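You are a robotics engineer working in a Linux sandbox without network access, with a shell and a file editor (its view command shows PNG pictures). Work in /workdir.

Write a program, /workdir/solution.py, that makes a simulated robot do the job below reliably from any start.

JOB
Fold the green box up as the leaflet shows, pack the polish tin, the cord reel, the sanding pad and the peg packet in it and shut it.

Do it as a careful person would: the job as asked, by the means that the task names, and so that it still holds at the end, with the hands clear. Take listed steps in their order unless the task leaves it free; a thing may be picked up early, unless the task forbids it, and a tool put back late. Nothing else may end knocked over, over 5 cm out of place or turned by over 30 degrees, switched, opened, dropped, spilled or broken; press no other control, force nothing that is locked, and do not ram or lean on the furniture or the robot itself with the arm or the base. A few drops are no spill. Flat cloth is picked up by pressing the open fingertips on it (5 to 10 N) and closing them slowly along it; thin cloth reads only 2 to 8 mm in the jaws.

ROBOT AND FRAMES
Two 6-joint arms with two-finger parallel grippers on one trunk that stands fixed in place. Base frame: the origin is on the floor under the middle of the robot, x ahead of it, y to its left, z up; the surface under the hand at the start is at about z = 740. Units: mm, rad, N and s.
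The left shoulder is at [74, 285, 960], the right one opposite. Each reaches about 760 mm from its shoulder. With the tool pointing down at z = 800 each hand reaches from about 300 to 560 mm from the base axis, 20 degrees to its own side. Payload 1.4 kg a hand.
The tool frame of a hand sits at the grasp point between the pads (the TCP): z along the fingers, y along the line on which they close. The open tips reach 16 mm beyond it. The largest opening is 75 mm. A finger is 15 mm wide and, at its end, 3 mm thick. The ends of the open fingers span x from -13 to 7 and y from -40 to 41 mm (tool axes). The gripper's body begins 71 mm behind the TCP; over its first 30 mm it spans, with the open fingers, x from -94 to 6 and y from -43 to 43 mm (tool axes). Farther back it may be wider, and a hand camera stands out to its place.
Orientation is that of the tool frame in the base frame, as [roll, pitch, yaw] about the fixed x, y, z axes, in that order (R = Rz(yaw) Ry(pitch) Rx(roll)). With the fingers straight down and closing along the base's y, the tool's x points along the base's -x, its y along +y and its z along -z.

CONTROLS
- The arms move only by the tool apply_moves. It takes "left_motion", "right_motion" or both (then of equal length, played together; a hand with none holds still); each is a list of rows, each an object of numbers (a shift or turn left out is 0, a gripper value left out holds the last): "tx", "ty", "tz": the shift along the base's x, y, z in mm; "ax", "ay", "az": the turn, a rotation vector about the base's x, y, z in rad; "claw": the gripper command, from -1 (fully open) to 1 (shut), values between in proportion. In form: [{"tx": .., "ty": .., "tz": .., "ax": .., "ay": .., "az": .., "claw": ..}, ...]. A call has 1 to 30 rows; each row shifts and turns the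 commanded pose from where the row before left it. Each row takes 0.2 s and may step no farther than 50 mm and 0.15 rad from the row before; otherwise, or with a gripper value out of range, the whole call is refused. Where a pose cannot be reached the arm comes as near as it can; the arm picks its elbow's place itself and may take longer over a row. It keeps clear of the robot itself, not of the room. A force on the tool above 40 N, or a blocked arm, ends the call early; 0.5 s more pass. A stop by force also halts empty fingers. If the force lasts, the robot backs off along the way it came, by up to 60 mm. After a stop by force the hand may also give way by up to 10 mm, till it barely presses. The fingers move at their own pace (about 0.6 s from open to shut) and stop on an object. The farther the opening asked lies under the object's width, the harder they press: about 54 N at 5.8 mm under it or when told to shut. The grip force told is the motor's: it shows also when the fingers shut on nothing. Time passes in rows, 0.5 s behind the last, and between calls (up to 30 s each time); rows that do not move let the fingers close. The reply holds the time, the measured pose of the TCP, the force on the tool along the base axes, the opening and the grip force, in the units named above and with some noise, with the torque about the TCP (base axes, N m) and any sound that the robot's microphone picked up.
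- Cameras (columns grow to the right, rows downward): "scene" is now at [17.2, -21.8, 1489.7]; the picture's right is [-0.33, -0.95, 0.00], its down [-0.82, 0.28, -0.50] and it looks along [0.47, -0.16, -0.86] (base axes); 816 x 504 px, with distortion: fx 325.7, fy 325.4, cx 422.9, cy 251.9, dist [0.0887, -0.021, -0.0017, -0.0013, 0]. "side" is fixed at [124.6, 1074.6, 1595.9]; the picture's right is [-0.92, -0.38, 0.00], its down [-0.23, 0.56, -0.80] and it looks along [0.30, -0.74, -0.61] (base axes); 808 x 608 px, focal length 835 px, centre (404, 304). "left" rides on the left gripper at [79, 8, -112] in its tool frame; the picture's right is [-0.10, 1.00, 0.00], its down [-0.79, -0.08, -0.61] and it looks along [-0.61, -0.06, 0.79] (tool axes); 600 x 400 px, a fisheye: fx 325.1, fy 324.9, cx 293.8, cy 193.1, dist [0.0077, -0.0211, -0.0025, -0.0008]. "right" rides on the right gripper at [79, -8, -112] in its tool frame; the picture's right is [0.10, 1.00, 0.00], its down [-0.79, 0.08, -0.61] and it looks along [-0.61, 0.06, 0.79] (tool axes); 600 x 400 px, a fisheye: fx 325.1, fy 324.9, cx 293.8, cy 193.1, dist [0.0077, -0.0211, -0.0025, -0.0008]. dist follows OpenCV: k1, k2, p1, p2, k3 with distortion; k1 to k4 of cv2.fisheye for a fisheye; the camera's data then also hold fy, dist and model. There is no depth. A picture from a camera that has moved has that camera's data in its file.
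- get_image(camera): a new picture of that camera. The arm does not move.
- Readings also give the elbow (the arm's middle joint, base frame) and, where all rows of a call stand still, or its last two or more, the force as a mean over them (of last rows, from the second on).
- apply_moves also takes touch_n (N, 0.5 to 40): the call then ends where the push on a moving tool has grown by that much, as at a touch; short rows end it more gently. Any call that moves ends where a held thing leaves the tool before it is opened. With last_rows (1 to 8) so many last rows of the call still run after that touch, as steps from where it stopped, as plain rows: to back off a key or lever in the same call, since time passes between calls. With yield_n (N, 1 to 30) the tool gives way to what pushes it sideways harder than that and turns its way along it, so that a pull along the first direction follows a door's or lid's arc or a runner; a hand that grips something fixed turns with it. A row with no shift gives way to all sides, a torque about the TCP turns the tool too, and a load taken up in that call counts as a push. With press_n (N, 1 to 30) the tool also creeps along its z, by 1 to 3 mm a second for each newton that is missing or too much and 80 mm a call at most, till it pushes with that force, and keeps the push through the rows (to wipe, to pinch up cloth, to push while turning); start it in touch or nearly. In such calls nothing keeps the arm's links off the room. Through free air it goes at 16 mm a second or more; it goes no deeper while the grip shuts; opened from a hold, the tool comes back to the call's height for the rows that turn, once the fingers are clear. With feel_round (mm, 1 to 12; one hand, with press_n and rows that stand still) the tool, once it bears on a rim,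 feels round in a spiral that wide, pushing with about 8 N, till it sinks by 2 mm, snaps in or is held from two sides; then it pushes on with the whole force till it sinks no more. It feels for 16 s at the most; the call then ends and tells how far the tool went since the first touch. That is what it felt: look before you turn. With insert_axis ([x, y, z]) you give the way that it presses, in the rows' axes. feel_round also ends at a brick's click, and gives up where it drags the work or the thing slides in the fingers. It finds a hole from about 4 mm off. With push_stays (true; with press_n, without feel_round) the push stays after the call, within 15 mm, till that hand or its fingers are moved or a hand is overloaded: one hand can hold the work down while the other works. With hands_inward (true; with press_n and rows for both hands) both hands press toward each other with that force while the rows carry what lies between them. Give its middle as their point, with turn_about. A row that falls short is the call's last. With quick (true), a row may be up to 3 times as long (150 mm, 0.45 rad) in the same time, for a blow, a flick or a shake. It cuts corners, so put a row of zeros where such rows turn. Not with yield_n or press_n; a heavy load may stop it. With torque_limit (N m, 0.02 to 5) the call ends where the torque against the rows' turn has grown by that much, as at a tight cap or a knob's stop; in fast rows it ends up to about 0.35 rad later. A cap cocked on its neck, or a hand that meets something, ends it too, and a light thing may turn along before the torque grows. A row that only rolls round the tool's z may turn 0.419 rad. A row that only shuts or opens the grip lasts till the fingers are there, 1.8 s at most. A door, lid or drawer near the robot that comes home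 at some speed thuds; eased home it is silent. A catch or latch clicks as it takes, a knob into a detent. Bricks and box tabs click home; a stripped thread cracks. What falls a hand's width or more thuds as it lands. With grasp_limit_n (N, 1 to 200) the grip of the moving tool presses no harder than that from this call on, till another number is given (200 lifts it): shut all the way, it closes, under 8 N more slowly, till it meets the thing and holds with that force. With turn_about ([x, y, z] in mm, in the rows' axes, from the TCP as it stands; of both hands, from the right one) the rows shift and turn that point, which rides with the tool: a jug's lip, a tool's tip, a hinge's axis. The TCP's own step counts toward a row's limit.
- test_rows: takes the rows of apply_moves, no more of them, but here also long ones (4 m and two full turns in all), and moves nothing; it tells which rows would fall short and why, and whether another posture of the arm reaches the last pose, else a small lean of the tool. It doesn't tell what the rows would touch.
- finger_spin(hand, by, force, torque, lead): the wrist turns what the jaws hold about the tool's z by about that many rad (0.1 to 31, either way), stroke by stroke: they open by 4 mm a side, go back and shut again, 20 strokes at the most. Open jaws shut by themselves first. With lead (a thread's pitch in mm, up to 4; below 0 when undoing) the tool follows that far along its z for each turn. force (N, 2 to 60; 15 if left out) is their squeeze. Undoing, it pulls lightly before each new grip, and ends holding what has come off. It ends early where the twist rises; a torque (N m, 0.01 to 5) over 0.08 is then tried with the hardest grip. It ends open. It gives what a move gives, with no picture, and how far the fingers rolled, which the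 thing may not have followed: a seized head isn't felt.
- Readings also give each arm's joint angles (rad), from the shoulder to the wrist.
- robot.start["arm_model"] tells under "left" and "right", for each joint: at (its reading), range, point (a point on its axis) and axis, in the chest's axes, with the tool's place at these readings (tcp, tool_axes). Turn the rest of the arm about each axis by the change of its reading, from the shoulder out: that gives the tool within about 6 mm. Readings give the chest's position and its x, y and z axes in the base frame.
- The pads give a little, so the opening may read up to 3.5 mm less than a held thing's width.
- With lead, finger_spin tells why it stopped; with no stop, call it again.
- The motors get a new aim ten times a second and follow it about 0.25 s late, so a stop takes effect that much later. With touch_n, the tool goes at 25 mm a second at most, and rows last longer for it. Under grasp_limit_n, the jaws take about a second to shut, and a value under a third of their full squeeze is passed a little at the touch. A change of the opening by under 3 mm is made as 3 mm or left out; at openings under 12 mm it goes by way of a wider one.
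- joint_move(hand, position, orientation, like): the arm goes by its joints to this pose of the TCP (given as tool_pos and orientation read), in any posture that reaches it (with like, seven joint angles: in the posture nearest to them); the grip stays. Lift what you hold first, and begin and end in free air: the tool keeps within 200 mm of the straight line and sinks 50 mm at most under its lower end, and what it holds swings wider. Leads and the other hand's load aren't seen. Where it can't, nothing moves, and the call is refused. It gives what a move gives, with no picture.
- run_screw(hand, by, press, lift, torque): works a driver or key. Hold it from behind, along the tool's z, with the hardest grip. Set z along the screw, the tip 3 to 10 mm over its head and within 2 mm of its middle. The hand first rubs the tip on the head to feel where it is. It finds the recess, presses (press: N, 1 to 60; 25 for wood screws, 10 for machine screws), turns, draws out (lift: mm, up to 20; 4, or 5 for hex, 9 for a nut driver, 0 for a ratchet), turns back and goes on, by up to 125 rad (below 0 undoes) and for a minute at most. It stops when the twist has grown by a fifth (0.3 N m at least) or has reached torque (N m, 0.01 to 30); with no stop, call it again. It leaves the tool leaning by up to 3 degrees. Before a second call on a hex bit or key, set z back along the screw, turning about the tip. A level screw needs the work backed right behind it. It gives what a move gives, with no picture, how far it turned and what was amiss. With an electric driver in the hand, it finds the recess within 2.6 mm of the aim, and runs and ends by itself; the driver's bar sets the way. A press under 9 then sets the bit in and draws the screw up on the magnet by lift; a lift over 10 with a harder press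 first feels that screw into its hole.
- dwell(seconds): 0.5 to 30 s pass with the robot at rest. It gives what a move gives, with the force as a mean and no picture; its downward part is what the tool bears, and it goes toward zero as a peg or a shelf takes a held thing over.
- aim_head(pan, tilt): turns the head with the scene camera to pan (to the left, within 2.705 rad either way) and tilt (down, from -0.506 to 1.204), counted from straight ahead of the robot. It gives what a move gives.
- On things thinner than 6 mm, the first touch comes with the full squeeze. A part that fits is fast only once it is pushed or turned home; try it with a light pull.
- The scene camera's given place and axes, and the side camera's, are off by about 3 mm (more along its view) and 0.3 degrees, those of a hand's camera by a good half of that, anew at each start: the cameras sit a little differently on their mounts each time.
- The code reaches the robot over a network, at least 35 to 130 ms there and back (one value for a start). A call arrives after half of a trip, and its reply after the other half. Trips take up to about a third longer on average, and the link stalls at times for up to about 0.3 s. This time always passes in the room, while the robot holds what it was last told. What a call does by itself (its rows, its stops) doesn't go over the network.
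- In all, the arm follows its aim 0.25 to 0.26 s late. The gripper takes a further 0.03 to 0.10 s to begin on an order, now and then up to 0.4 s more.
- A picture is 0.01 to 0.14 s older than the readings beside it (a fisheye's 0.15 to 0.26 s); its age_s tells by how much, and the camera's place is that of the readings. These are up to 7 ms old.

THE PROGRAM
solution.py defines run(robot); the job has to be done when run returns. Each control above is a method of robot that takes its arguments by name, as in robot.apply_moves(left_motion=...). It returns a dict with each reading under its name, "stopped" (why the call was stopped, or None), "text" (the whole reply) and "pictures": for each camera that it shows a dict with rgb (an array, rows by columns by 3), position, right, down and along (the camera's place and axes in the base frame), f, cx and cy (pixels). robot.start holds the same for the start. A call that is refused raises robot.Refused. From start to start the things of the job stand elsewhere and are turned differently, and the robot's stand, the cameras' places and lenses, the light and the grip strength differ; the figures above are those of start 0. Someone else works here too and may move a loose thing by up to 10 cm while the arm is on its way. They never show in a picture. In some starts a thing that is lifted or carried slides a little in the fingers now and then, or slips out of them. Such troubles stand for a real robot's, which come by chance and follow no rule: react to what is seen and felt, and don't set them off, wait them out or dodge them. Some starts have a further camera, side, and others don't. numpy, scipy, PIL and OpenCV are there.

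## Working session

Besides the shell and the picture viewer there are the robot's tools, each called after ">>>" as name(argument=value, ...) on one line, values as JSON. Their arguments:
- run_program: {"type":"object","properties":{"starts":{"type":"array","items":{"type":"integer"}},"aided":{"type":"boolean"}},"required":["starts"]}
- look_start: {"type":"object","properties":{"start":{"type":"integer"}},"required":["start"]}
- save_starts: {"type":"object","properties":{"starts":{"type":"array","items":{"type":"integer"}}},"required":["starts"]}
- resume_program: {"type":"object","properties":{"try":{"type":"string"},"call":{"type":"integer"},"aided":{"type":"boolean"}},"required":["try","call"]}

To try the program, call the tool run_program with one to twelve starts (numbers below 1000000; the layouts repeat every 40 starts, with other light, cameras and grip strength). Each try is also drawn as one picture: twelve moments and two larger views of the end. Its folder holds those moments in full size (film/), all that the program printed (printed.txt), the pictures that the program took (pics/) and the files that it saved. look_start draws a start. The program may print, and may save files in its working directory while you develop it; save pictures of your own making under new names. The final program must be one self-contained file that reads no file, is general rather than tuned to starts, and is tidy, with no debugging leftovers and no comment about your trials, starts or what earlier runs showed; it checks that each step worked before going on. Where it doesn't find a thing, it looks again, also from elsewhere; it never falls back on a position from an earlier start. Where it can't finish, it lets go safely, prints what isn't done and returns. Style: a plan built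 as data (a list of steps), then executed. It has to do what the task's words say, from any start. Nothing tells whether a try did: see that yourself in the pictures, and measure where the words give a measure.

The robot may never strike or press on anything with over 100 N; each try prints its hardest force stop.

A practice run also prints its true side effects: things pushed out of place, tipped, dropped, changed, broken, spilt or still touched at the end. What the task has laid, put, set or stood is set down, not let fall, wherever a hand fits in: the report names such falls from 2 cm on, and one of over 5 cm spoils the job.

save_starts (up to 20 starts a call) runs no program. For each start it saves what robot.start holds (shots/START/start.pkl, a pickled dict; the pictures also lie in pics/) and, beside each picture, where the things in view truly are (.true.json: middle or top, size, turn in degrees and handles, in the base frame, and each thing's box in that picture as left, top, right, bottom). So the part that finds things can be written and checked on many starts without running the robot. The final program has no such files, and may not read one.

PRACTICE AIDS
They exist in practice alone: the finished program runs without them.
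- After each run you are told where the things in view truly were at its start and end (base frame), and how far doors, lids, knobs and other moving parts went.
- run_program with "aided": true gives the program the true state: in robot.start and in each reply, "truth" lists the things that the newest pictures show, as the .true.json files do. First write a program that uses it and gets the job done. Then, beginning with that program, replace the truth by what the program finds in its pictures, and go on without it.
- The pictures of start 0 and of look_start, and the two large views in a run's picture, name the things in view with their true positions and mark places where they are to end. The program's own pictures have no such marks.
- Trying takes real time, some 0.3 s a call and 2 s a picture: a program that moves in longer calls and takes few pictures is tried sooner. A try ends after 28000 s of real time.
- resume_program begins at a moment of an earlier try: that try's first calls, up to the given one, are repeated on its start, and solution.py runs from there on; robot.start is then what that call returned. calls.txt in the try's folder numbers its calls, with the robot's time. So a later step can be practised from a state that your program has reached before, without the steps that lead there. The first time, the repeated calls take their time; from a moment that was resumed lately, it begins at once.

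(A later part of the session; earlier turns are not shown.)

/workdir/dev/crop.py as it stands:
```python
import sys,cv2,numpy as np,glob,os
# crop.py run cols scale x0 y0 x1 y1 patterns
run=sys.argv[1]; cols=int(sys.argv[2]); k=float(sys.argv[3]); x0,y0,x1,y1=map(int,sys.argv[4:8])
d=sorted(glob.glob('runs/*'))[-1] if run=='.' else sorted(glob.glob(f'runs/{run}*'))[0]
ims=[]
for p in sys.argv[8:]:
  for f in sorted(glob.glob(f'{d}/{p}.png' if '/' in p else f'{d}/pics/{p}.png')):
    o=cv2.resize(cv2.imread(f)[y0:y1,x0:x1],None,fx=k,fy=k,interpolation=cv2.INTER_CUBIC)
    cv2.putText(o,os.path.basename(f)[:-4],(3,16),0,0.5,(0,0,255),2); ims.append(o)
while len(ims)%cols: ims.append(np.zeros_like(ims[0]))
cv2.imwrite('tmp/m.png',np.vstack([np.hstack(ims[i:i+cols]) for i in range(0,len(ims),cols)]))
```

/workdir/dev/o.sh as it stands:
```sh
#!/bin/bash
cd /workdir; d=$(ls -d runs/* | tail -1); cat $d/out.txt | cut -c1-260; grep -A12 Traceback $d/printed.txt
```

```bash
cd /workdir; dev/o.sh; python3 dev/crop.py . 6 1.2 170 60 410 220 '00[1-9]*' '0[1-9]*'
```

```text
[3]  r tip=[ -8.6 -50.4   6.8] lag=[-1.3 -0.1 -2.7] F=[-0.2  0.   0.8] open=0.0  
[4]  r tip=[-10.8 -51.5   3.8] lag=[-33.3 -22.  -33. ] F=[ 0.2 -0.3 16.6] open=0.0  
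--- 10 40 6
[6] down l tip=[-141.2   49.7    1.2] lag=[ 1.7  0.1 -2.3] F=[0.4 0.1 1.5] open=39.9  
[7] in l tip=[-130.8   51.2    0.4] lag=[11.6 -3.6  0.6] F=[-1.1 -3.3 -1.5] open=40.2  
[8] in l tip=[-130.4   51.1    0.3] lag=[20.5 -6.8  5.6] F=[-4.  -0.8 -0.6] open=40.2  
     t 15.3 box [385.0, -27.0, 741.0] 3.0 0 {}
  [10] TEXT left hand out of reach, approached as far as the arm can: row 1 (row 1: the arm would meet the other arm; short by 4.0 mm and 0.0 rad)
[10] 5 l tip=[-130.4   51.3    0.2] lag=[0. 0. 0.] F=[-2.6 -0.5 -0.4] open=40.2  
     t 16.1 box [385.0, -27.0, 741.0] 3.0 0 {}
  [12] TEXT left hand out of reach, approached as far as the arm can: row 3 (row 3: the arm would meet the other arm; short by 3.0 mm and 0.017 rad)
[12] 10 l tip=[-130.4   51.3    0.2] lag=[0. 0. 0.] F=[-2.3  0.2 -0.6] open=40.2  
     t 17.4 box [385.0, -27.0, 741.0] 3.0 0 {}
  [14] TEXT left hand out of reach, approached as far as the arm can: row 1 (row 1: the arm would meet the other arm; short by 3.0 mm and 0.0 rad)
[14] 15 l tip=[-130.5   51.4    0.1] lag=[0. 0. 0.] F=[-2.8  0.   0.6] open=40.2  
     t 18.2 box [385.0, -27.0, 741.0] 3.0 0 {}
     t 19.2 box [385.0, -27.0, 741.0] 3.0 0 {}
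--- 18 40 6
[19] down l tip=[-118.4   43.1    4.9] lag=[-18.2   6.8  -6.1] F=[-1.7  3.5  1.9] open=39.9  
[20] in l tip=[-99.1  42.6   8.3] lag=[-18.3   6.1  -6.9] F=[ 0.2 -2.3 -0.4] open=39.9  
[21] in l tip=[-90.3  41.   10.9] lag=[-17.6   4.7  -4.2] F=[-0.5 -0.2 -1.1] open=39.9  
     t 24.2 box [385.0, -27.0, 741.0] 3.0 0 {}
[23] 5 l tip=[-89.2  40.3  15.4] lag=[-17.9   4.6  -3. ] F=[-0.8 -1.1 -0.9] open=39.9  
     t 25.2 box [385.0, -27.0, 741.0] 3.0 0 {}
[25] 10 l tip=[-88.   40.4  19.3] lag=[-19.    5.1  -3.3] F=[ 0.6 -0.1 -0.9] open=39.9  
     t 26.2 box [385.0, -27.0, 741.0] 3.0 0 {}
[27] 15 l tip=[-87.7  40.4  22.5] lag=[-19.1   5.5  -3.3] F=[-0.6 -1.6 -2.3] open=39.9  
     t 27.2 box [385.0, -27.0, 741.0] 3.0 0 {}
  [29] TEXT left hand out of reach, approached as far as the arm can: row 1 (row 1: the arm would meet the other arm; short by 13.0 mm and 0.052 rad)
     t 28.1 box [385.0, -27.0, 741.0] 3.0 0 {}
--- 10 40 9
[32] down l tip=[-137.3   49.4    0.6] lag=[-1.1  0.5 -1.6] F=[-2.   1.4  1.8] open=39.9  
[33] in l tip=[-130.5   50.2   -0.7] lag=[12.1 -2.7  2. ] F=[-2.3 -0.6  0.6] open=40.2  
  [34] TEXT left hand out of reach, approached as far as the arm can: row 2 (row 2: the arm would meet the other arm; short by 5.0 mm and 0.017 rad)
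[34] in l tip=[-130.1   50.2   -0.7] lag=[0. 0. 0.] F=[-4.2  1.3  0.9] open=40.2  
     t 33.3 box [385.0, -27.0, 741.0] 3.0 0 {}
  [36] TEXT left hand out of reach, approached as far as the arm can: row 9 (row 9: the arm would meet the other arm; short by 3.0 mm and 0.017 rad)
[36] 5 l tip=[-130.    50.3   -0.7] lag=[0. 0. 0.] F=[-4.  -0.1 -0.1] open=40.2  
     t 35.8 box [385.0, -27.0, 741.0] 3.0 0 {}
  [38] TEXT left hand out of reach, approached as far as the arm can: row 3 (row 3: the arm would meet the other arm; short by 3.0 mm and 0.017 rad)
[38] 10 l tip=[-130.    50.3   -0.7] lag=[0. 0. 0.] F=[-3.9  0.1  0.2] open=40.2  
     t 37.0 box [385.0, -27.0, 741.0] 3.0 0 {}
  [40] TEXT left hand out of reach, approached as far as the arm can: row 2 (row 2: the arm would meet the other arm; short by 3.0 mm and 0.017 rad)
[40] 15 l tip=[-130.    50.3   -0.7] lag=[0. 0. 0.] F=[-2.7  0.6  0.7] open=40.2  
     t 38.0 box [385.0, -27.0, 741.0] 3.0 0 {}
     t 39.0 box [385.0, -27.0, 741.0] 3.0 0 {}
     t 49.6 box [385.0, -27.0, 741.0] 3.0 0 {}
```

```bash
cd /workdir; ls; ls dev runs; wc -l dev/*; cat dev/lib0.py; cat dev/lib1.py
```

```text
__pycache__
dev
pics
runs
shots
solution.py
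start0
tmp
dev:
cal8.py
crop.py
e1.py
e2.py
e3.py
e4.py
e5.py
lib0.py
lib1.py
mk.sh
mont.py
o.sh
vis0.py

runs:
003_start8
004_start48
004_start8
005_start8
006_start8
007_start8
008_start8
009_start8
010_start8
011_start8
012_start8
013_start8
014_start8
015_start8
    1 dev/cal8.py
   11 dev/crop.py
   32 dev/e1.py
   17 dev/e2.py
   27 dev/e3.py
    9 dev/e4.py
   14 dev/e5.py
   59 dev/lib0.py
   45 dev/lib1.py
    2 dev/mk.sh
   15 dev/mont.py
    2 dev/o.sh
   85 dev/vis0.py
  319 total
import numpy as np, cv2, pickle, time
from scipy.spatial.transform import Rotation as Rot
np.set_printoptions(precision=1, suppress=True, linewidth=200)
def rv(v): return Rot.from_rotvec(np.asarray(v,float)).as_matrix()
def logr(R): return Rot.from_matrix(R).as_rotvec()
def rx(d): return rv([np.radians(d),0,0])
def ry(d): return rv([0,np.radians(d),0])
def rz(d): return rv([0,0,np.radians(d)])
DOWN=np.diag([-1.,1,-1])
def A(*a): return np.array(a,float)
class Rig:
    def __init__(s,robot):
        s.r=robot; s.last=robot.start; s.n=0; s.log=[]
        s.cmd={h:s.pose(h) for h in ('left','right')}
        s.truth={}
        s.note(robot.start)
    def pose(s,h):
        return np.array(s.last[h+'_tool_pos'],float), Rot.from_euler('xyz',s.last[h+'_orientation']).as_matrix()
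    def note(s,r):
        s.last=r
        for t in r.get('truth') or []:
            if isinstance(t,dict): s.truth[t['name']]=t
        s.log.append({k:v for k,v in r.items() if k not in('pictures',)})
        return r
    def call(s,name,**k):
        s.n+=1
        return s.note(getattr(s.r,name)(**k))
    def rows(s,h,pts,step=25,turn=0.12,n=None):
        out=[]; p0,R0=s.cmd[h]
        for pt in pts:
            p,R=pt[0],pt[1]; claw=pt[2] if len(pt)>2 else None
            p=p0 if p is None else np.asarray(p,float); R=R0 if R is None else R
            w=logr(R@R0.T); k=n or max(1,int(np.ceil(max(np.linalg.norm(p-p0)/step,np.linalg.norm(w)/turn))))
            for i in range(k):
                row=dict(zip(('tx','ty','tz','ax','ay','az'),map(float,np.r_[(p-p0)/k,w/k])))
                if claw is not None: row['claw']=float(claw)
                out.append(row)
            p0,R0=p,R
        s.cmd[h]=(p0,R0)
        return out
    def go(s,left=None,right=None,step=25,turn=0.12,n=None,**kw):
        rows={h:s.rows(h,p if isinstance(p,list) else [p],step,turn,n) for h,p in (('left',left),('right',right)) if p is not None}
        m=max(len(r) for r in rows.values())
        for r in rows.values(): r+= [{'tx':0.}]*(m-len(r))
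        for i in range(0,m,30):
            r=s.call('apply_moves',**{h+'_motion':v[i:i+30] for h,v in rows.items()},**kw)
            if r['stopped'] or 'out of reach' in r['text']:
                for h in rows: s.cmd[h]=s.pose(h)
                break
        return r
    def show(s,h,tag=''):
        p,R=s.pose(h); c,Rc=s.cmd[h]
        print(f"[{s.n}] {tag} {h} t={s.last['time']} p={p} cmd-p={c-p} rot={np.degrees(logr(Rc@R.T))} F={s.last[h+'_wrist_force']} open={s.last[h+'_opening']}")
    def pic(s,cam):
        r=s.call('get_image',camera=cam); return r['pictures'][cam]
    def angles(s):
        b=s.truth.get('green box',{})
        print('   box',b.get('centre'),b.get('yaw'),b.get('tilt'),{k[10:]:t['now'] for k,t in s.truth.items() if 'now' in t and abs(t['now'])>0.5})
    def save(s): pickle.dump(s.log,open('log.pkl','wb'))
np.set_printoptions(precision=1, suppress=True, linewidth=200)
inv=np.linalg.inv
KP=A(72,72,72,16,16,8)
KNOWN=('time:','left_','right_','chest','head pan','left joints allow','right joints allow','taken','stops so far')
def lean(az,tilt,spin=0):
    """fingers point down and toward azimuth az by tilt; spin: camera side direction = azimuth spin+180"""
    a=np.radians(az); return rv(np.radians(tilt)*A(np.sin(a),-np.cos(a),0))@rz(spin)@DOWN
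class CRig(Rig):
    def __init__(s,robot,cal,B):
        s.buf=[]
        super().__init__(robot); s.cal={h:np.array(v) for h,v in cal.items()}; s.B=B
        s.arm={h:Arm(robot.start['arm_model'][h]) for h in cal} if 'arm_model' in robot.start else {h:Arm(MODEL[h]) for h in cal}
    def note(s,r):
        old=getattr(s,'last',{}); super().note(r); s.last={**old,**r}
        for l in r['text'].split('\n'):
            if not any(l.startswith(k) for k in KNOWN): s.p(f'  [{s.n}] TEXT',l[:200])
        return r
    def q(s,h): return s.arm[h].ik(T_(*s.pose(h)[::-1]),np.array(s.last[h+'_joint angles'])[s.arm[h].k])[0]
    def parts(s,h):
        x=s.cal[h]; c=A(400,0,800); R=rv(x[9:12]/200)
        return T_(R,c-R@c+x[6:9]),T_(np.eye(3),x[12:15]),x[:6]/200
    def true(s,h):
        L,Rr,dq=s.parts(h); return inv(s.B)@L@s.arm[h].fk(s.q(h)+dq)@Rr
    def tocmd(s,h,p,R,tip,F=None):
        L,Rr,dq=s.parts(h); T=s.B@T_(R,p-R@tip)
        q,e=s.arm[h].ik(inv(L)@T@inv(Rr),s.q(h)+dq)
        if e>1: s.p('UNREACH',h,p,e,q)
        if F is not None:
            Tt,pts,axs,_=s.arm[h].fk(q,True); q=q+np.cross(axs,(Tt@np.r_[tip,1])[:3]-pts)@(s.B[:3,:3]@np.asarray(F,float))/1000/KP
        F=s.arm[h].fk(q-dq); return F[:3,3],F[:3,:3]
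    def to(s,left=None,right=None,tip=(0,0,16),**kw):
        a={}
        for h,pts in (('left',left),('right',right)):
            if pts is not None: a[h]=[(*s.tocmd(h,np.asarray(p[0],float),p[1],A(*tip),p[3] if len(p)>3 else None),*p[2:3]) for p in (pts if isinstance(pts,list) else [pts])]
        return s.go(**a,**kw)
    def p(s,*a):
        with open('out.txt','a') as f: print(*a,file=f)
    def show(s,h,tag='',tip=(0,0,16)):
        T=s.true(h); p,R=s.pose(h); c,Rc=s.cmd[h]
        s.p(f"[{s.n}] {tag} {h[0]} tip={(T@np.r_[tip,1])[:3]} lag={s.B[:3,:3].T@(c-p)} F={s.B[:3,:3].T@s.last[h+'_wrist_force']} open={s.last[h+'_opening']}", 'STOP' if s.last['stopped'] else '', s.last.get('sound',''))
    def angles(s,tag=''):
        b=s.truth.get('green box',{})
        s.p('   ',tag,'t',s.last['time'],'box',b.get('centre'),b.get('yaw'),b.get('tilt'),{k[10:]:t['now'] for k,t in s.truth.items() if 'now' in t and abs(t['now'])>0.5})
    def wait(s,t): return s.call('dwell',seconds=t)
def boxT(x,y,deg): return T_(rz(deg),A(x,y,740))
```

```bash
cd /workdir; cat dev/vis0.py; cat dev/cal8.py; cat dev/e3.py; cat dev/mk.sh dev/o.sh
```

```text
import numpy as np, cv2, pickle
from scipy.spatial.transform import Rotation as Rot
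from scipy.ndimage import map_coordinates
from scipy.optimize import least_squares
np.set_printoptions(precision=2, suppress=True, linewidth=200)
def rv(v): return Rot.from_rotvec(np.asarray(v,float)).as_matrix()
def logr(R): return Rot.from_matrix(R).as_rotvec()
def T_(R,p):
    T=np.eye(4); T[:3,:3]=R; T[:3,3]=p; return T
def camT(p):
    R=np.array([p['right'],p['down'],p['along']]).T; u,_,v=np.linalg.svd(R); return T_(u@v,p['position'])
def pix(p,q):
    d=np.asarray(p.get('dist',[0]*5)); fy=p.get('fy',p['f'])
    if p.get('model')=='fisheye':
        r=np.hypot(q[...,0],q[...,1])+1e-9; t=np.arctan2(r,q[...,2]); t2=t*t
        k=t*(1+t2*(d[0]+t2*(d[1]+t2*(d[2]+t2*d[3]))))/r; x,y=q[...,0]*k,q[...,1]*k; bad=t>1.2
    else:
        z=np.maximum(q[...,2],1e-3); a,b=q[...,0]/z,q[...,1]/z; r2=a*a+b*b; k=1+r2*(d[0]+r2*(d[1]+r2*d[4]))
        x=a*k+2*d[2]*a*b+d[3]*(r2+2*a*a); y=b*k+d[2]*(r2+2*b*b)+2*d[3]*a*b; bad=r2>2.6
    o=np.stack([p['f']*x+p['cx'],fy*y+p['cy']],-1); o[bad]=-1e4
    return o
def proj(p,T,P): return pix(p,(P-T[:3,3])@T[:3,:3])
def rectify(p,T,B,S=2.5,ur=(-150,150),vr=(-205,350),z=1.4):
    V,U=np.meshgrid(np.arange(*vr,1/S),np.arange(*ur,1/S))
    P=np.stack([U,V,np.full_like(U,z)],-1)@B[:3,:3].T+B[:3,3]
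    m=proj(p,T,P).astype(np.float32)
    return cv2.remap(p['rgb'],m[...,0],m[...,1],cv2.INTER_CUBIC),m
HALF=[(0,-188.3),(30,-188.3),(31,-191),(63,-191),(64,-188.3),(80.5,-188.3),(83.5,-141.4),(83.5,-134.6),(86.5,-134.6),(86.5,-86.5),(89.5,-83.3),(89.5,-143),(123,-143),(133,-124),(133,-83.3),(134.5,-83.3),(134.5,83.3),(133,83.3),(133,119),(122,138.3),(89.5,138.3),(89.5,83.3),(86.5,86.5),(86.5,134.5),(82,134.5),(82,140),(97,151),(122,183),(122,275),(82,290),(82,297.5),(77,297.5),(65,336.5),(0,336.5)]
def edge_samples(half=HALF,step=4,skip=()):
    P=[];N=[];I=[]
    for sg in (1,-1):
        for i in range(len(half)-1):
            a,b=np.array(half[i],float),np.array(half[i+1],float); L=np.linalg.norm(b-a)
            if L<10 or i in skip: continue
            t=(b-a)/L; n=np.array([t[1],-t[0]])
            for s in np.linspace(2.5,L-2.5,max(2,int(L/step))):
                q=a+t*s; P.append([sg*q[0],q[1],1.4]); N.append([sg*n[0],n[1],0]); I.append(i+(100 if sg<0 else 0))
    return np.array(P),np.array(N),np.array(I)
def search(p,T,P,N,rng):
    rgb=p['rgb'].astype(np.float32); g=rgb[...,1]-rgb[...,0]; s=rgb.sum(-1)
    a=proj(p,T,P); t=proj(p,T,P+np.cross(N,[0,0,1.]))-a; n=np.stack([t[:,1],-t[:,0]],-1); n/=np.linalg.norm(n,axis=1,keepdims=True)+1e-9
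    n*=np.sign(((proj(p,T,P+N)-a)*n).sum(1))[:,None]
    k=np.arange(-rng-4,rng+4.1,0.5); tt=np.stack([-n[:,1],n[:,0]],-1)
    def prof(im): return np.mean([map_coordinates(im,[(a[:,1]+o*tt[:,1])[:,None]+n[:,1:2]*k,(a[:,0]+o*tt[:,0])[:,None]+n[:,0:1]*k],order=1,cval=np.nan) for o in (-1,0,1)],0)
    G=prof(g); S=prof(s); c=G/(S+30)
    d=np.zeros(len(P)); ok=np.zeros(len(P),bool)
    for i in range(len(P)):
        ins=c[i,:-12]; out=c[i,12:]; so=np.max([S[i,12:],np.r_[S[i,16:],[0]*4]],0); kk=k[6:-6]
        sc=np.where((ins>0.08)&(out<0.03)&(so>0.7*S[i,:-12]),(c[i,4:-8]-c[i,8:-4])-0.001*np.abs(kk),-1); sc=np.nan_to_num(sc,nan=-1)
        j=np.argmax(sc)
        if sc[j]<=0: continue
        w=G[i,j:j+13]; hi,lo=w[:2].mean(),w[-2:].mean()
        if not hi-lo>10: continue
        d[i]=k[j]+0.5*(np.clip((w-lo)/(hi-lo),-.2,1.2).sum()-0.5); ok[i]=True
    return a+n*d[:,None],n,ok
def fitcam(p,T,P,N,ranges=(30,20,10,5,3)):
    T0=T.copy(); x=np.zeros(6)
    mk=lambda x:T_(rv(x[3:]/200)@T0[:3,:3],T0[:3,3]+x[:3])
    for r in ranges:
        q,n,ok=search(p,mk(x),P,N,r)
        f=lambda x:np.r_[((proj(p,mk(x),P[ok])-q[ok])*n[ok]).sum(1),x/15]
        sol=least_squares(f,x,loss='cauchy',f_scale=max(0.5,r/5)); x=sol.x
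    res=np.full(len(P),np.nan); res[ok]=sol.fun[:-6]
    return mk(x),res,np.linalg.inv(sol.jac.T@sol.jac)
class Arm:
    def __init__(s,m,chest=(0,0,960.)):
        k=[0,1,3,4,5,6]; s.k=k
        s.at=np.array(m['at'])[k]; s.rng=np.array(m['range'])[k]; s.pt=np.array(m['point'])[k]+chest; s.ax=np.array(m['axis'])[k]; s.ax/=np.linalg.norm(s.ax,axis=1)[:,None]
        u,_,v=np.linalg.svd(np.array(m['tool_axes']).T); s.T0=T_(u@v,np.array(m['tcp'])+chest)
    def fk(s,q,full=False):
        T=np.eye(4); pts=[];axs=[];Ts=[]
        for i in range(6):
            pts.append(T[:3,:3]@s.pt[i]+T[:3,3]); axs.append(T[:3,:3]@s.ax[i])
            R=cv2.Rodrigues(s.ax[i]*(q[i]-s.at[i]))[0]; T=T@T_(R,s.pt[i]-R@s.pt[i]); Ts.append(T)
        T=T@s.T0
        return (T,np.array(pts),np.array(axs),Ts) if full else T
    def ik(s,T,q0=None):
        q=(s.at if q0 is None else q0).copy()
        for it in range(60):
            F,pts,axs,_=s.fk(q,True); e=np.r_[T[:3,3]-F[:3,3],200*cv2.Rodrigues(T[:3,:3]@F[:3,:3].T)[0].ravel()]
            if np.linalg.norm(e)<0.02: break
            J=np.vstack([np.cross(axs,F[:3,3]-pts).T,200*axs.T]); dq=np.linalg.solve(J.T@J+100*np.eye(6),J.T@e)
            q=np.clip(q+dq*min(1,0.4/np.abs(dq).max()),s.rng[:,0],s.rng[:,1])
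        return q,np.linalg.norm(e)
def toolT(r,h): return T_(Rot.from_euler('xyz',r[h+'_orientation']).as_matrix(),r[h+'_tool_pos'])
CAL8 = {'left': [-1.58, 1.54, -1.07, -14.53, -4.27, 17.45, -17.01, 4.98, 2.27, 0.46, -1.85, 0.29, 0.13, 1.32, -0.53], 'right': [-0.97, 2.96, 3.11, -6.43, -5.31, -1.72, -0.9, -0.87, 7.33, -0.58, -3.29, -0.02, -2.29, -0.68, -0.28]}
def run(robot):
    g=CRig(robot,CAL8,boxT(384,-27,2.8))
    # left holds the base; right lifts the near side with a pad
    Rr=lean(90,25,90); ht=(5,0,16)
    g.to(left=((-145,50,60),lean(0,10,-90),1),step=40)
    g.to(right=((-10,-55,60),Rr,1),step=40,tip=ht)
    g.to(right=((-10,-55,2),Rr),step=10,tip=ht); g.show('right')
    g.to(right=((-10,-55,3),Rr,None,(0,0,-15)),step=10,tip=ht); g.show('right')
    def edge():
        b=g.truth['green box']; return (inv(g.B)@np.r_[b['centre'],1])[0]-134.5
    def ang(): return g.truth['green box left side']['now']
    for tilt,op,fin in ((10,40,6),(18,40,6),(10,40,9)):
        Rl=lean(0,tilt,-90); g.p('---',tilt,op,fin); e=edge()
        sg=-1 if Rl[2,1]>0 else 1
        tip=(-3,sg*op/2,16)
        g.to(left=((e-8,50,30),Rl,1-op/37.5),tip=tip); g.to(left=((e-5,50,-1),Rl),step=10,tip=tip); g.show('left','down',tip)
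        g.to(left=((e,50,0),Rl,None,(4,0,-2)),step=5,tip=tip); g.show('left','in',tip)
        g.to(left=((e,50,0),Rl,None,(fin,0,-1)),step=5,tip=tip); g.show('left','in',tip); g.pic('left'); g.angles()
        def arc(a,r,f=0,off=0):
            c,s=np.cos(np.radians(a)),np.sin(np.radians(a)); return (A(e+48-r*c-off*s,50,r*s-off*c),Rl,None,A(f*c,0,-f*s*0.5))
        for a in (5,10,15,22,30,40,50,60):
            g.to(left=arc(a,48,fin),step=3,tip=tip); g.show('left',a,tip); g.pic('left'); g.angles()
            if a>14 and ang()<2: break
        p=(g.true('left')@np.r_[tip,1])[:3]
        g.to(left=[(p+A(-5,0,0),Rl),((e-10,50,p[2]),Rl)],tip=tip); g.pic('left'); g.angles()
        if ang()>5: break
    g.wait(10); g.pic('left'); g.angles()
#!/bin/bash
cd /workdir; cat dev/lib0.py dev/vis0.py dev/lib1.py dev/cal8.py dev/$1.py > solution.py; python3 -m py_compile solution.py
#!/bin/bash
cd /workdir; d=$(ls -d runs/* | tail -1); cat $d/out.txt | cut -c1-260; grep -A12 Traceback $d/printed.txt
```

View /workdir/start0/pics/000_scene.png

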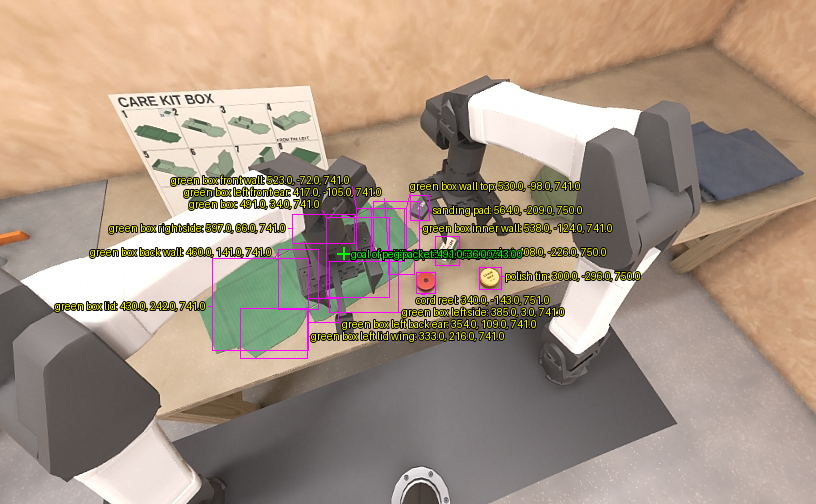

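View /workdir/start0/pics/000_side.png

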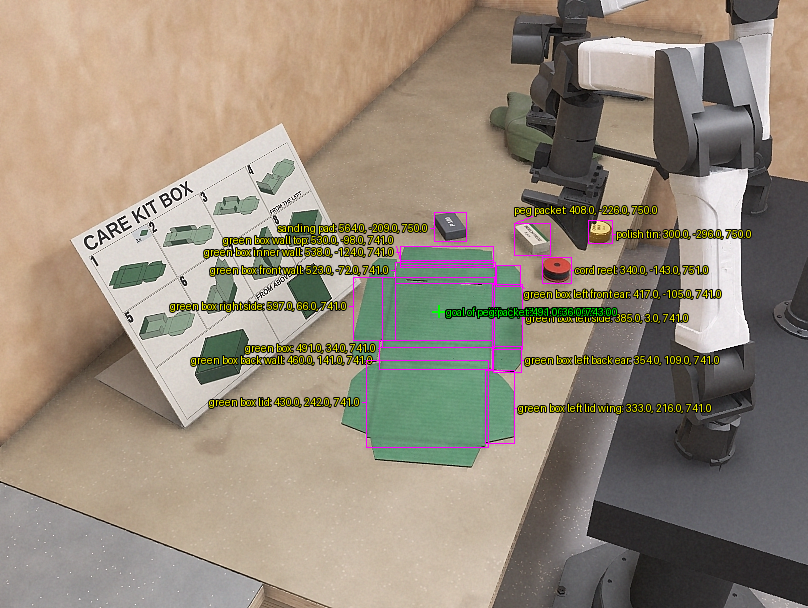

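```bash
cd /workdir; ls tmp runs/015_start8 runs/015_start8/*/ | head -120; cat runs/015_start8/printed.txt; cat shots/8/pics/*scene.true.json | head -150
```

```text
runs/015_start8:
calls.txt
film
film.png
out.txt
pics
printed.txt
solution.py

runs/015_start8/film/:
00_0s.png
01_7s.png
02_7s.png
03_13s.png
04_18s.png
05_24s.png
06_24s.png
07_29s.png
08_36s.png
09_50s.png
10_50s.png
11_50s.png

runs/015_start8/pics/:
000_left.json
000_left.png
000_right.json
000_right.png
000_scene.json
000_scene.png
000_side.json
000_side.png
011_left.json
011_left.png
013_left.json
013_left.png
015_left.json
015_left.png
018_left.json
018_left.png
020_left.json
020_left.png
026_left.json
026_left.png
028_left.json
028_left.png
030_left.json
030_left.png
032_left.json
032_left.png
034_left.json
034_left.png
040_left.json
040_left.png
043_left.json
043_left.png
045_left.json
045_left.png
047_left.json
047_left.png
049_left.json
049_left.png
052_left.json
052_left.png

tmp:
004_start48.pkl
004_start8.pkl
a.png
avg.png
b.png
cal.py
cal2.py
cal3.py
cal4.py
cal5.py
m.png
m_scene0.png
m_scene1.png
m_side0.png
m_side1.png
poses.pkl
rect.py
stiff.py
{"time_s": 0.0, "things": [{"name": "green box", "centre": [384.0, -27.0, 741.0], "size": [173.0, 173.0, 3.0], "yaw": 3.0, "tilt": 0, "foot_top_z": [740.0, 743.0], "box": [394, 296, 474, 346]}, {"name": "polish tin", "centre": [382.0, -286.0, 750.0], "size": [51.0, 51.0, 20.0], "yaw": 178.0, "tilt": 0, "foot_top_z": [740.0, 760.0], "box": [532, 292, 557, 316]}, {"name": "green box inside", "top": [384.0, -25.0, 743.0], "size": [146.0, 136.0], "yaw": 3.0}, {"name": "cord reel", "centre": [547.0, -278.0, 751.0], "size": [48.0, 48.0, 22.0], "yaw": 79.0, "tilt": 0, "foot_top_z": [740.0, 762.0], "box": [516, 235, 538, 256]}, {"name": "sanding pad", "centre":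 [291.0, -368.0, 750.0], "size": [66.0, 42.0, 20.0], "yaw": -25.0, "tilt": 0, "foot_top_z": [740.0, 760.0], "box": [578, 324, 607, 362]}, {"name": "peg packet", "centre": [245.0, -227.0, 750.0], "size": [70.0, 36.0, 21.0], "yaw": 78.0, "tilt": 0, "foot_top_z": [740.0, 761.0], "box": [511, 352, 550, 379]}, {"name": "green box left side", "centre": [274.0, -32.0, 741.0], "moves": "turns", "axis": [-0.05, 1.0, 0.0], "pivot": [298.0, -31.0, 741.0], "now": 0.0, "shut_open": [90.0, 0.0], "box": [395, 340, 477, 368]}, {"name": "green box left back ear", "centre": [269.0, 78.0, 741.0], "handles": [[277.0, 99.0, 741.0]], "moves": "turns", "axis": [1.0, 0.05, 0.0], "pivot": [269.0, 51.0, 741.0], "now": 0.0, "shut_open": [90.0, 0.0], "box": [370, 347, 397, 369]}, {"name": "green box left front ear", "centre": [280.0, -145.0, 741.0], "handles": [[291.0, -167.0, 741.0]], "moves": "turns", "axis": [-1.0, -0.05, 0.0], "pivot": [278.0, -116.0, 741.0], "now": -0.0, "shut_open": [90.0, 0.0], "box": [473, 340, 503, 362]}, {"name": "green box back wall", "centre": [379.0, 84.0, 741.0], "moves": "turns", "axis": [1.0, 0.05, 0.0], "pivot": [380.0, 60.0, 741.0], "now": -0.0, "shut_open": [90.0, 0.0], "box": [372, 277, 395, 348]}, {"name": "green box front wall", "centre": [390.0, -138.0, 741.0], "moves": "turns", "axis": [-1.0, -0.05, 0.0], "pivot": [389.0, -113.0, 741.0], "now": -0.0, "shut_open": [90.0, 0.0], "box": [463, 270, 496, 341]}, {"name": "green box wall top", "centre": [391.0, -165.0, 741.0], "moves": "turns", "axis": [-1.0, -0.05, 0.0], "pivot": [391.0, -161.0, 741.0], "now": -0.0, "shut_open": [90.0, 0.0], "box": [483, 272, 499, 338]}, {"name": "green box left lid wing", "centre": [273.0, 187.0, 741.0], "handles": [[259.0, 197.0, 741.0]], "moves": "turns", "axis": [-0.05, 1.0, 0.0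], "pivot": [292.0, 185.0, 741.0], "now": 0.0, "shut_open": [90.0, 0.0], "box": [298, 345, 370, 370]}, {"name": "green box inner wall", "centre": [393.0, -192.0, 741.0], "handles": [[394.0, -207.0, 741.0]], "moves": "turns", "axis": [-1.0, -0.05, 0.0], "pivot": [392.0, -168.0, 741.0], "now": 0.0, "shut_open": [90.0, 0.0], "box": [485, 272, 519, 338]}, {"name": "green box right side", "centre": [495.0, -21.0, 741.0], "moves": "turns", "axis": [0.05, -1.0, 0.0], "pivot": [471.0, -23.0, 741.0], "now": 0.0, "shut_open": [90.0, 0.0]}, {"name": "green box lid", "centre": [374.0, 189.0, 741.0], "moves": "turns", "axis": [1.0, 0.05, 0.0], "pivot": [378.0, 108.0, 741.0], "now": 0.0, "shut_open": [90.0, 0.0], "box": [294, 279, 373, 352]}]}
```

```bash
cd /workdir; ls runs/003_start8/pics | head -40; ls pics | head; cat dev/mont.py dev/crop.py; cat runs/015_start8/out.txt | cut -c1-220 | head -60
```

```text
000_left.json
000_left.png
000_right.json
000_right.png
000_scene.json
000_scene.png
000_side.json
000_side.png
027_right.json
027_right.png
028_left.json
028_left.png
030_right.json
030_right.png
033_right.json
033_right.png
034_left.json
034_left.png
038_left.json
038_left.png
039_side.json
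039_side.png
047_side.json
047_side.png
import sys,cv2,numpy as np,glob,os
# usage: mont.py run cols width pattern...   -> tmp/m.png
run=sys.argv[1]; cols=int(sys.argv[2]); w=int(sys.argv[3])
d=sorted(glob.glob('runs/*'))[-1] if run=='.' else sorted(glob.glob(f'runs/{run}*'))[0]
fs=[]
for p in sys.argv[4:]:
    fs+=sorted(glob.glob(f'{d}/{p}.png' if '/' in p else f'{d}/pics/{p}.png'))
ims=[]
for f in fs:
    im=cv2.imread(f); h=int(w*2/3)
    k=min(w/im.shape[1],h/im.shape[0]); im=cv2.resize(im,None,fx=k,fy=k,interpolation=cv2.INTER_AREA if k<1 else cv2.INTER_CUBIC)
    o=np.zeros((h,w,3),np.uint8); o[:im.shape[0],:im.shape[1]]=im[:h,:w]
    cv2.putText(o,os.path.basename(f)[:-4],(3,16),0,0.55,(0,0,255),2); ims.append(o)
while len(ims)%cols: ims.append(np.zeros_like(ims[0]))
cv2.imwrite('tmp/m.png',np.vstack([np.hstack(ims[i:i+cols]) for i in range(0,len(ims),cols)]))
import sys,cv2,numpy as np,glob,os
# crop.py run cols scale x0 y0 x1 y1 patterns
run=sys.argv[1]; cols=int(sys.argv[2]); k=float(sys.argv[3]); x0,y0,x1,y1=map(int,sys.argv[4:8])
d=sorted(glob.glob('runs/*'))[-1] if run=='.' else sorted(glob.glob(f'runs/{run}*'))[0]
ims=[]
for p in sys.argv[8:]:
  for f in sorted(glob.glob(f'{d}/{p}.png' if '/' in p else f'{d}/pics/{p}.png')):
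    o=cv2.resize(cv2.imread(f)[y0:y1,x0:x1],None,fx=k,fy=k,interpolation=cv2.INTER_CUBIC)
    cv2.putText(o,os.path.basename(f)[:-4],(3,16),0,0.5,(0,0,255),2); ims.append(o)
while len(ims)%cols: ims.append(np.zeros_like(ims[0]))
cv2.imwrite('tmp/m.png',np.vstack([np.hstack(ims[i:i+cols]) for i in range(0,len(ims),cols)]))
[3]  r tip=[ -8.6 -50.4   6.8] lag=[-1.3 -0.1 -2.7] F=[-0.2  0.   0.8] open=0.0  
[4]  r tip=[-10.8 -51.5   3.8] lag=[-33.3 -22.  -33. ] F=[ 0.2 -0.3 16.6] open=0.0  
--- 10 40 6
[6] down l tip=[-141.2   49.7    1.2] lag=[ 1.7  0.1 -2.3] F=[0.4 0.1 1.5] open=39.9  
[7] in l tip=[-130.8   51.2    0.4] lag=[11.6 -3.6  0.6] F=[-1.1 -3.3 -1.5] open=40.2  
[8] in l tip=[-130.4   51.1    0.3] lag=[20.5 -6.8  5.6] F=[-4.  -0.8 -0.6] open=40.2  
     t 15.3 box [385.0, -27.0, 741.0] 3.0 0 {}
  [10] TEXT left hand out of reach, approached as far as the arm can: row 1 (row 1: the arm would meet the other arm; short by 4.0 mm and 0.0 rad)
[10] 5 l tip=[-130.4   51.3    0.2] lag=[0. 0. 0.] F=[-2.6 -0.5 -0.4] open=40.2  
     t 16.1 box [385.0, -27.0, 741.0] 3.0 0 {}
  [12] TEXT left hand out of reach, approached as far as the arm can: row 3 (row 3: the arm would meet the other arm; short by 3.0 mm and 0.017 rad)
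[12] 10 l tip=[-130.4   51.3    0.2] lag=[0. 0. 0.] F=[-2.3  0.2 -0.6] open=40.2  
     t 17.4 box [385.0, -27.0, 741.0] 3.0 0 {}
  [14] TEXT left hand out of reach, approached as far as the arm can: row 1 (row 1: the arm would meet the other arm; short by 3.0 mm and 0.0 rad)
[14] 15 l tip=[-130.5   51.4    0.1] lag=[0. 0. 0.] F=[-2.8  0.   0.6] open=40.2  
     t 18.2 box [385.0, -27.0, 741.0] 3.0 0 {}
     t 19.2 box [385.0, -27.0, 741.0] 3.0 0 {}
--- 18 40 6
[19] down l tip=[-118.4   43.1    4.9] lag=[-18.2   6.8  -6.1] F=[-1.7  3.5  1.9] open=39.9  
[20] in l tip=[-99.1  42.6   8.3] lag=[-18.3   6.1  -6.9] F=[ 0.2 -2.3 -0.4] open=39.9  
[21] in l tip=[-90.3  41.   10.9] lag=[-17.6   4.7  -4.2] F=[-0.5 -0.2 -1.1] open=39.9  
     t 24.2 box [385.0, -27.0, 741.0] 3.0 0 {}
[23] 5 l tip=[-89.2  40.3  15.4] lag=[-17.9   4.6  -3. ] F=[-0.8 -1.1 -0.9] open=39.9  
     t 25.2 box [385.0, -27.0, 741.0] 3.0 0 {}
[25] 10 l tip=[-88.   40.4  19.3] lag=[-19.    5.1  -3.3] F=[ 0.6 -0.1 -0.9] open=39.9  
     t 26.2 box [385.0, -27.0, 741.0] 3.0 0 {}
[27] 15 l tip=[-87.7  40.4  22.5] lag=[-19.1   5.5  -3.3] F=[-0.6 -1.6 -2.3] open=39.9  
     t 27.2 box [385.0, -27.0, 741.0] 3.0 0 {}
  [29] TEXT left hand out of reach, approached as far as the arm can: row 1 (row 1: the arm would meet the other arm; short by 13.0 mm and 0.052 rad)
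     t 28.1 box [385.0, -27.0, 741.0] 3.0 0 {}
--- 10 40 9
[32] down l tip=[-137.3   49.4    0.6] lag=[-1.1  0.5 -1.6] F=[-2.   1.4  1.8] open=39.9  
[33] in l tip=[-130.5   50.2   -0.7] lag=[12.1 -2.7  2. ] F=[-2.3 -0.6  0.6] open=40.2  
  [34] TEXT left hand out of reach, approached as far as the arm can: row 2 (row 2: the arm would meet the other arm; short by 5.0 mm and 0.017 rad)
[34] in l tip=[-130.1   50.2   -0.7] lag=[0. 0. 0.] F=[-4.2  1.3  0.9] open=40.2  
     t 33.3 box [385.0, -27.0, 741.0] 3.0 0 {}
  [36] TEXT left hand out of reach, approached as far as the arm can: row 9 (row 9: the arm would meet the other arm; short by 3.0 mm and 0.017 rad)
[36] 5 l tip=[-130.    50.3   -0.7] lag=[0. 0. 0.] F=[-4.  -0.1 -0.1] open=40.2  
     t 35.8 box [385.0, -27.0, 741.0] 3.0 0 {}
  [38] TEXT left hand out of reach, approached as far as the arm can: row 3 (row 3: the arm would meet the other arm; short by 3.0 mm and 0.017 rad)
[38] 10 l tip=[-130.    50.3   -0.7] lag=[0. 0. 0.] F=[-3.9  0.1  0.2] open=40.2  
     t 37.0 box [385.0, -27.0, 741.0] 3.0 0 {}
  [40] TEXT left hand out of reach, approached as far as the arm can: row 2 (row 2: the arm would meet the other arm; short by 3.0 mm and 0.017 rad)
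[40] 15 l tip=[-130.    50.3   -0.7] lag=[0. 0. 0.] F=[-2.7  0.6  0.7] open=40.2  
     t 38.0 box [385.0, -27.0, 741.0] 3.0 0 {}
     t 39.0 box [385.0, -27.0, 741.0] 3.0 0 {}
     t 49.6 box [385.0, -27.0, 741.0] 3.0 0 {}
```

View /workdir/runs/015_start8/film/03_13s.png

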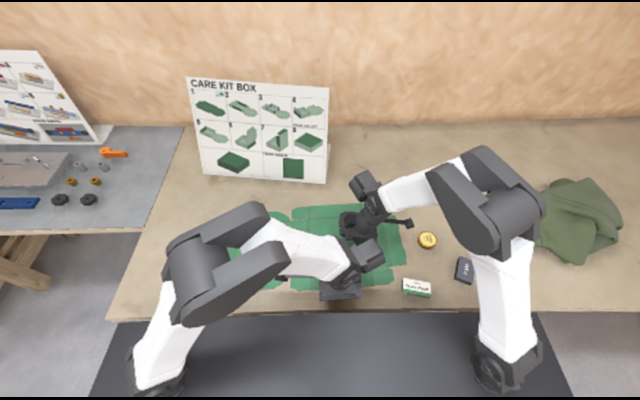

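```bash
cd /workdir; python3 dev/mont.py 003 3 600 '027*' '028*' '030*' '033*' '034*' '038*'; cp tmp/m.png tmp/a.png;  python3 dev/mont.py 003 2 808 '039*' '047*'
```

```text
(no output)
```

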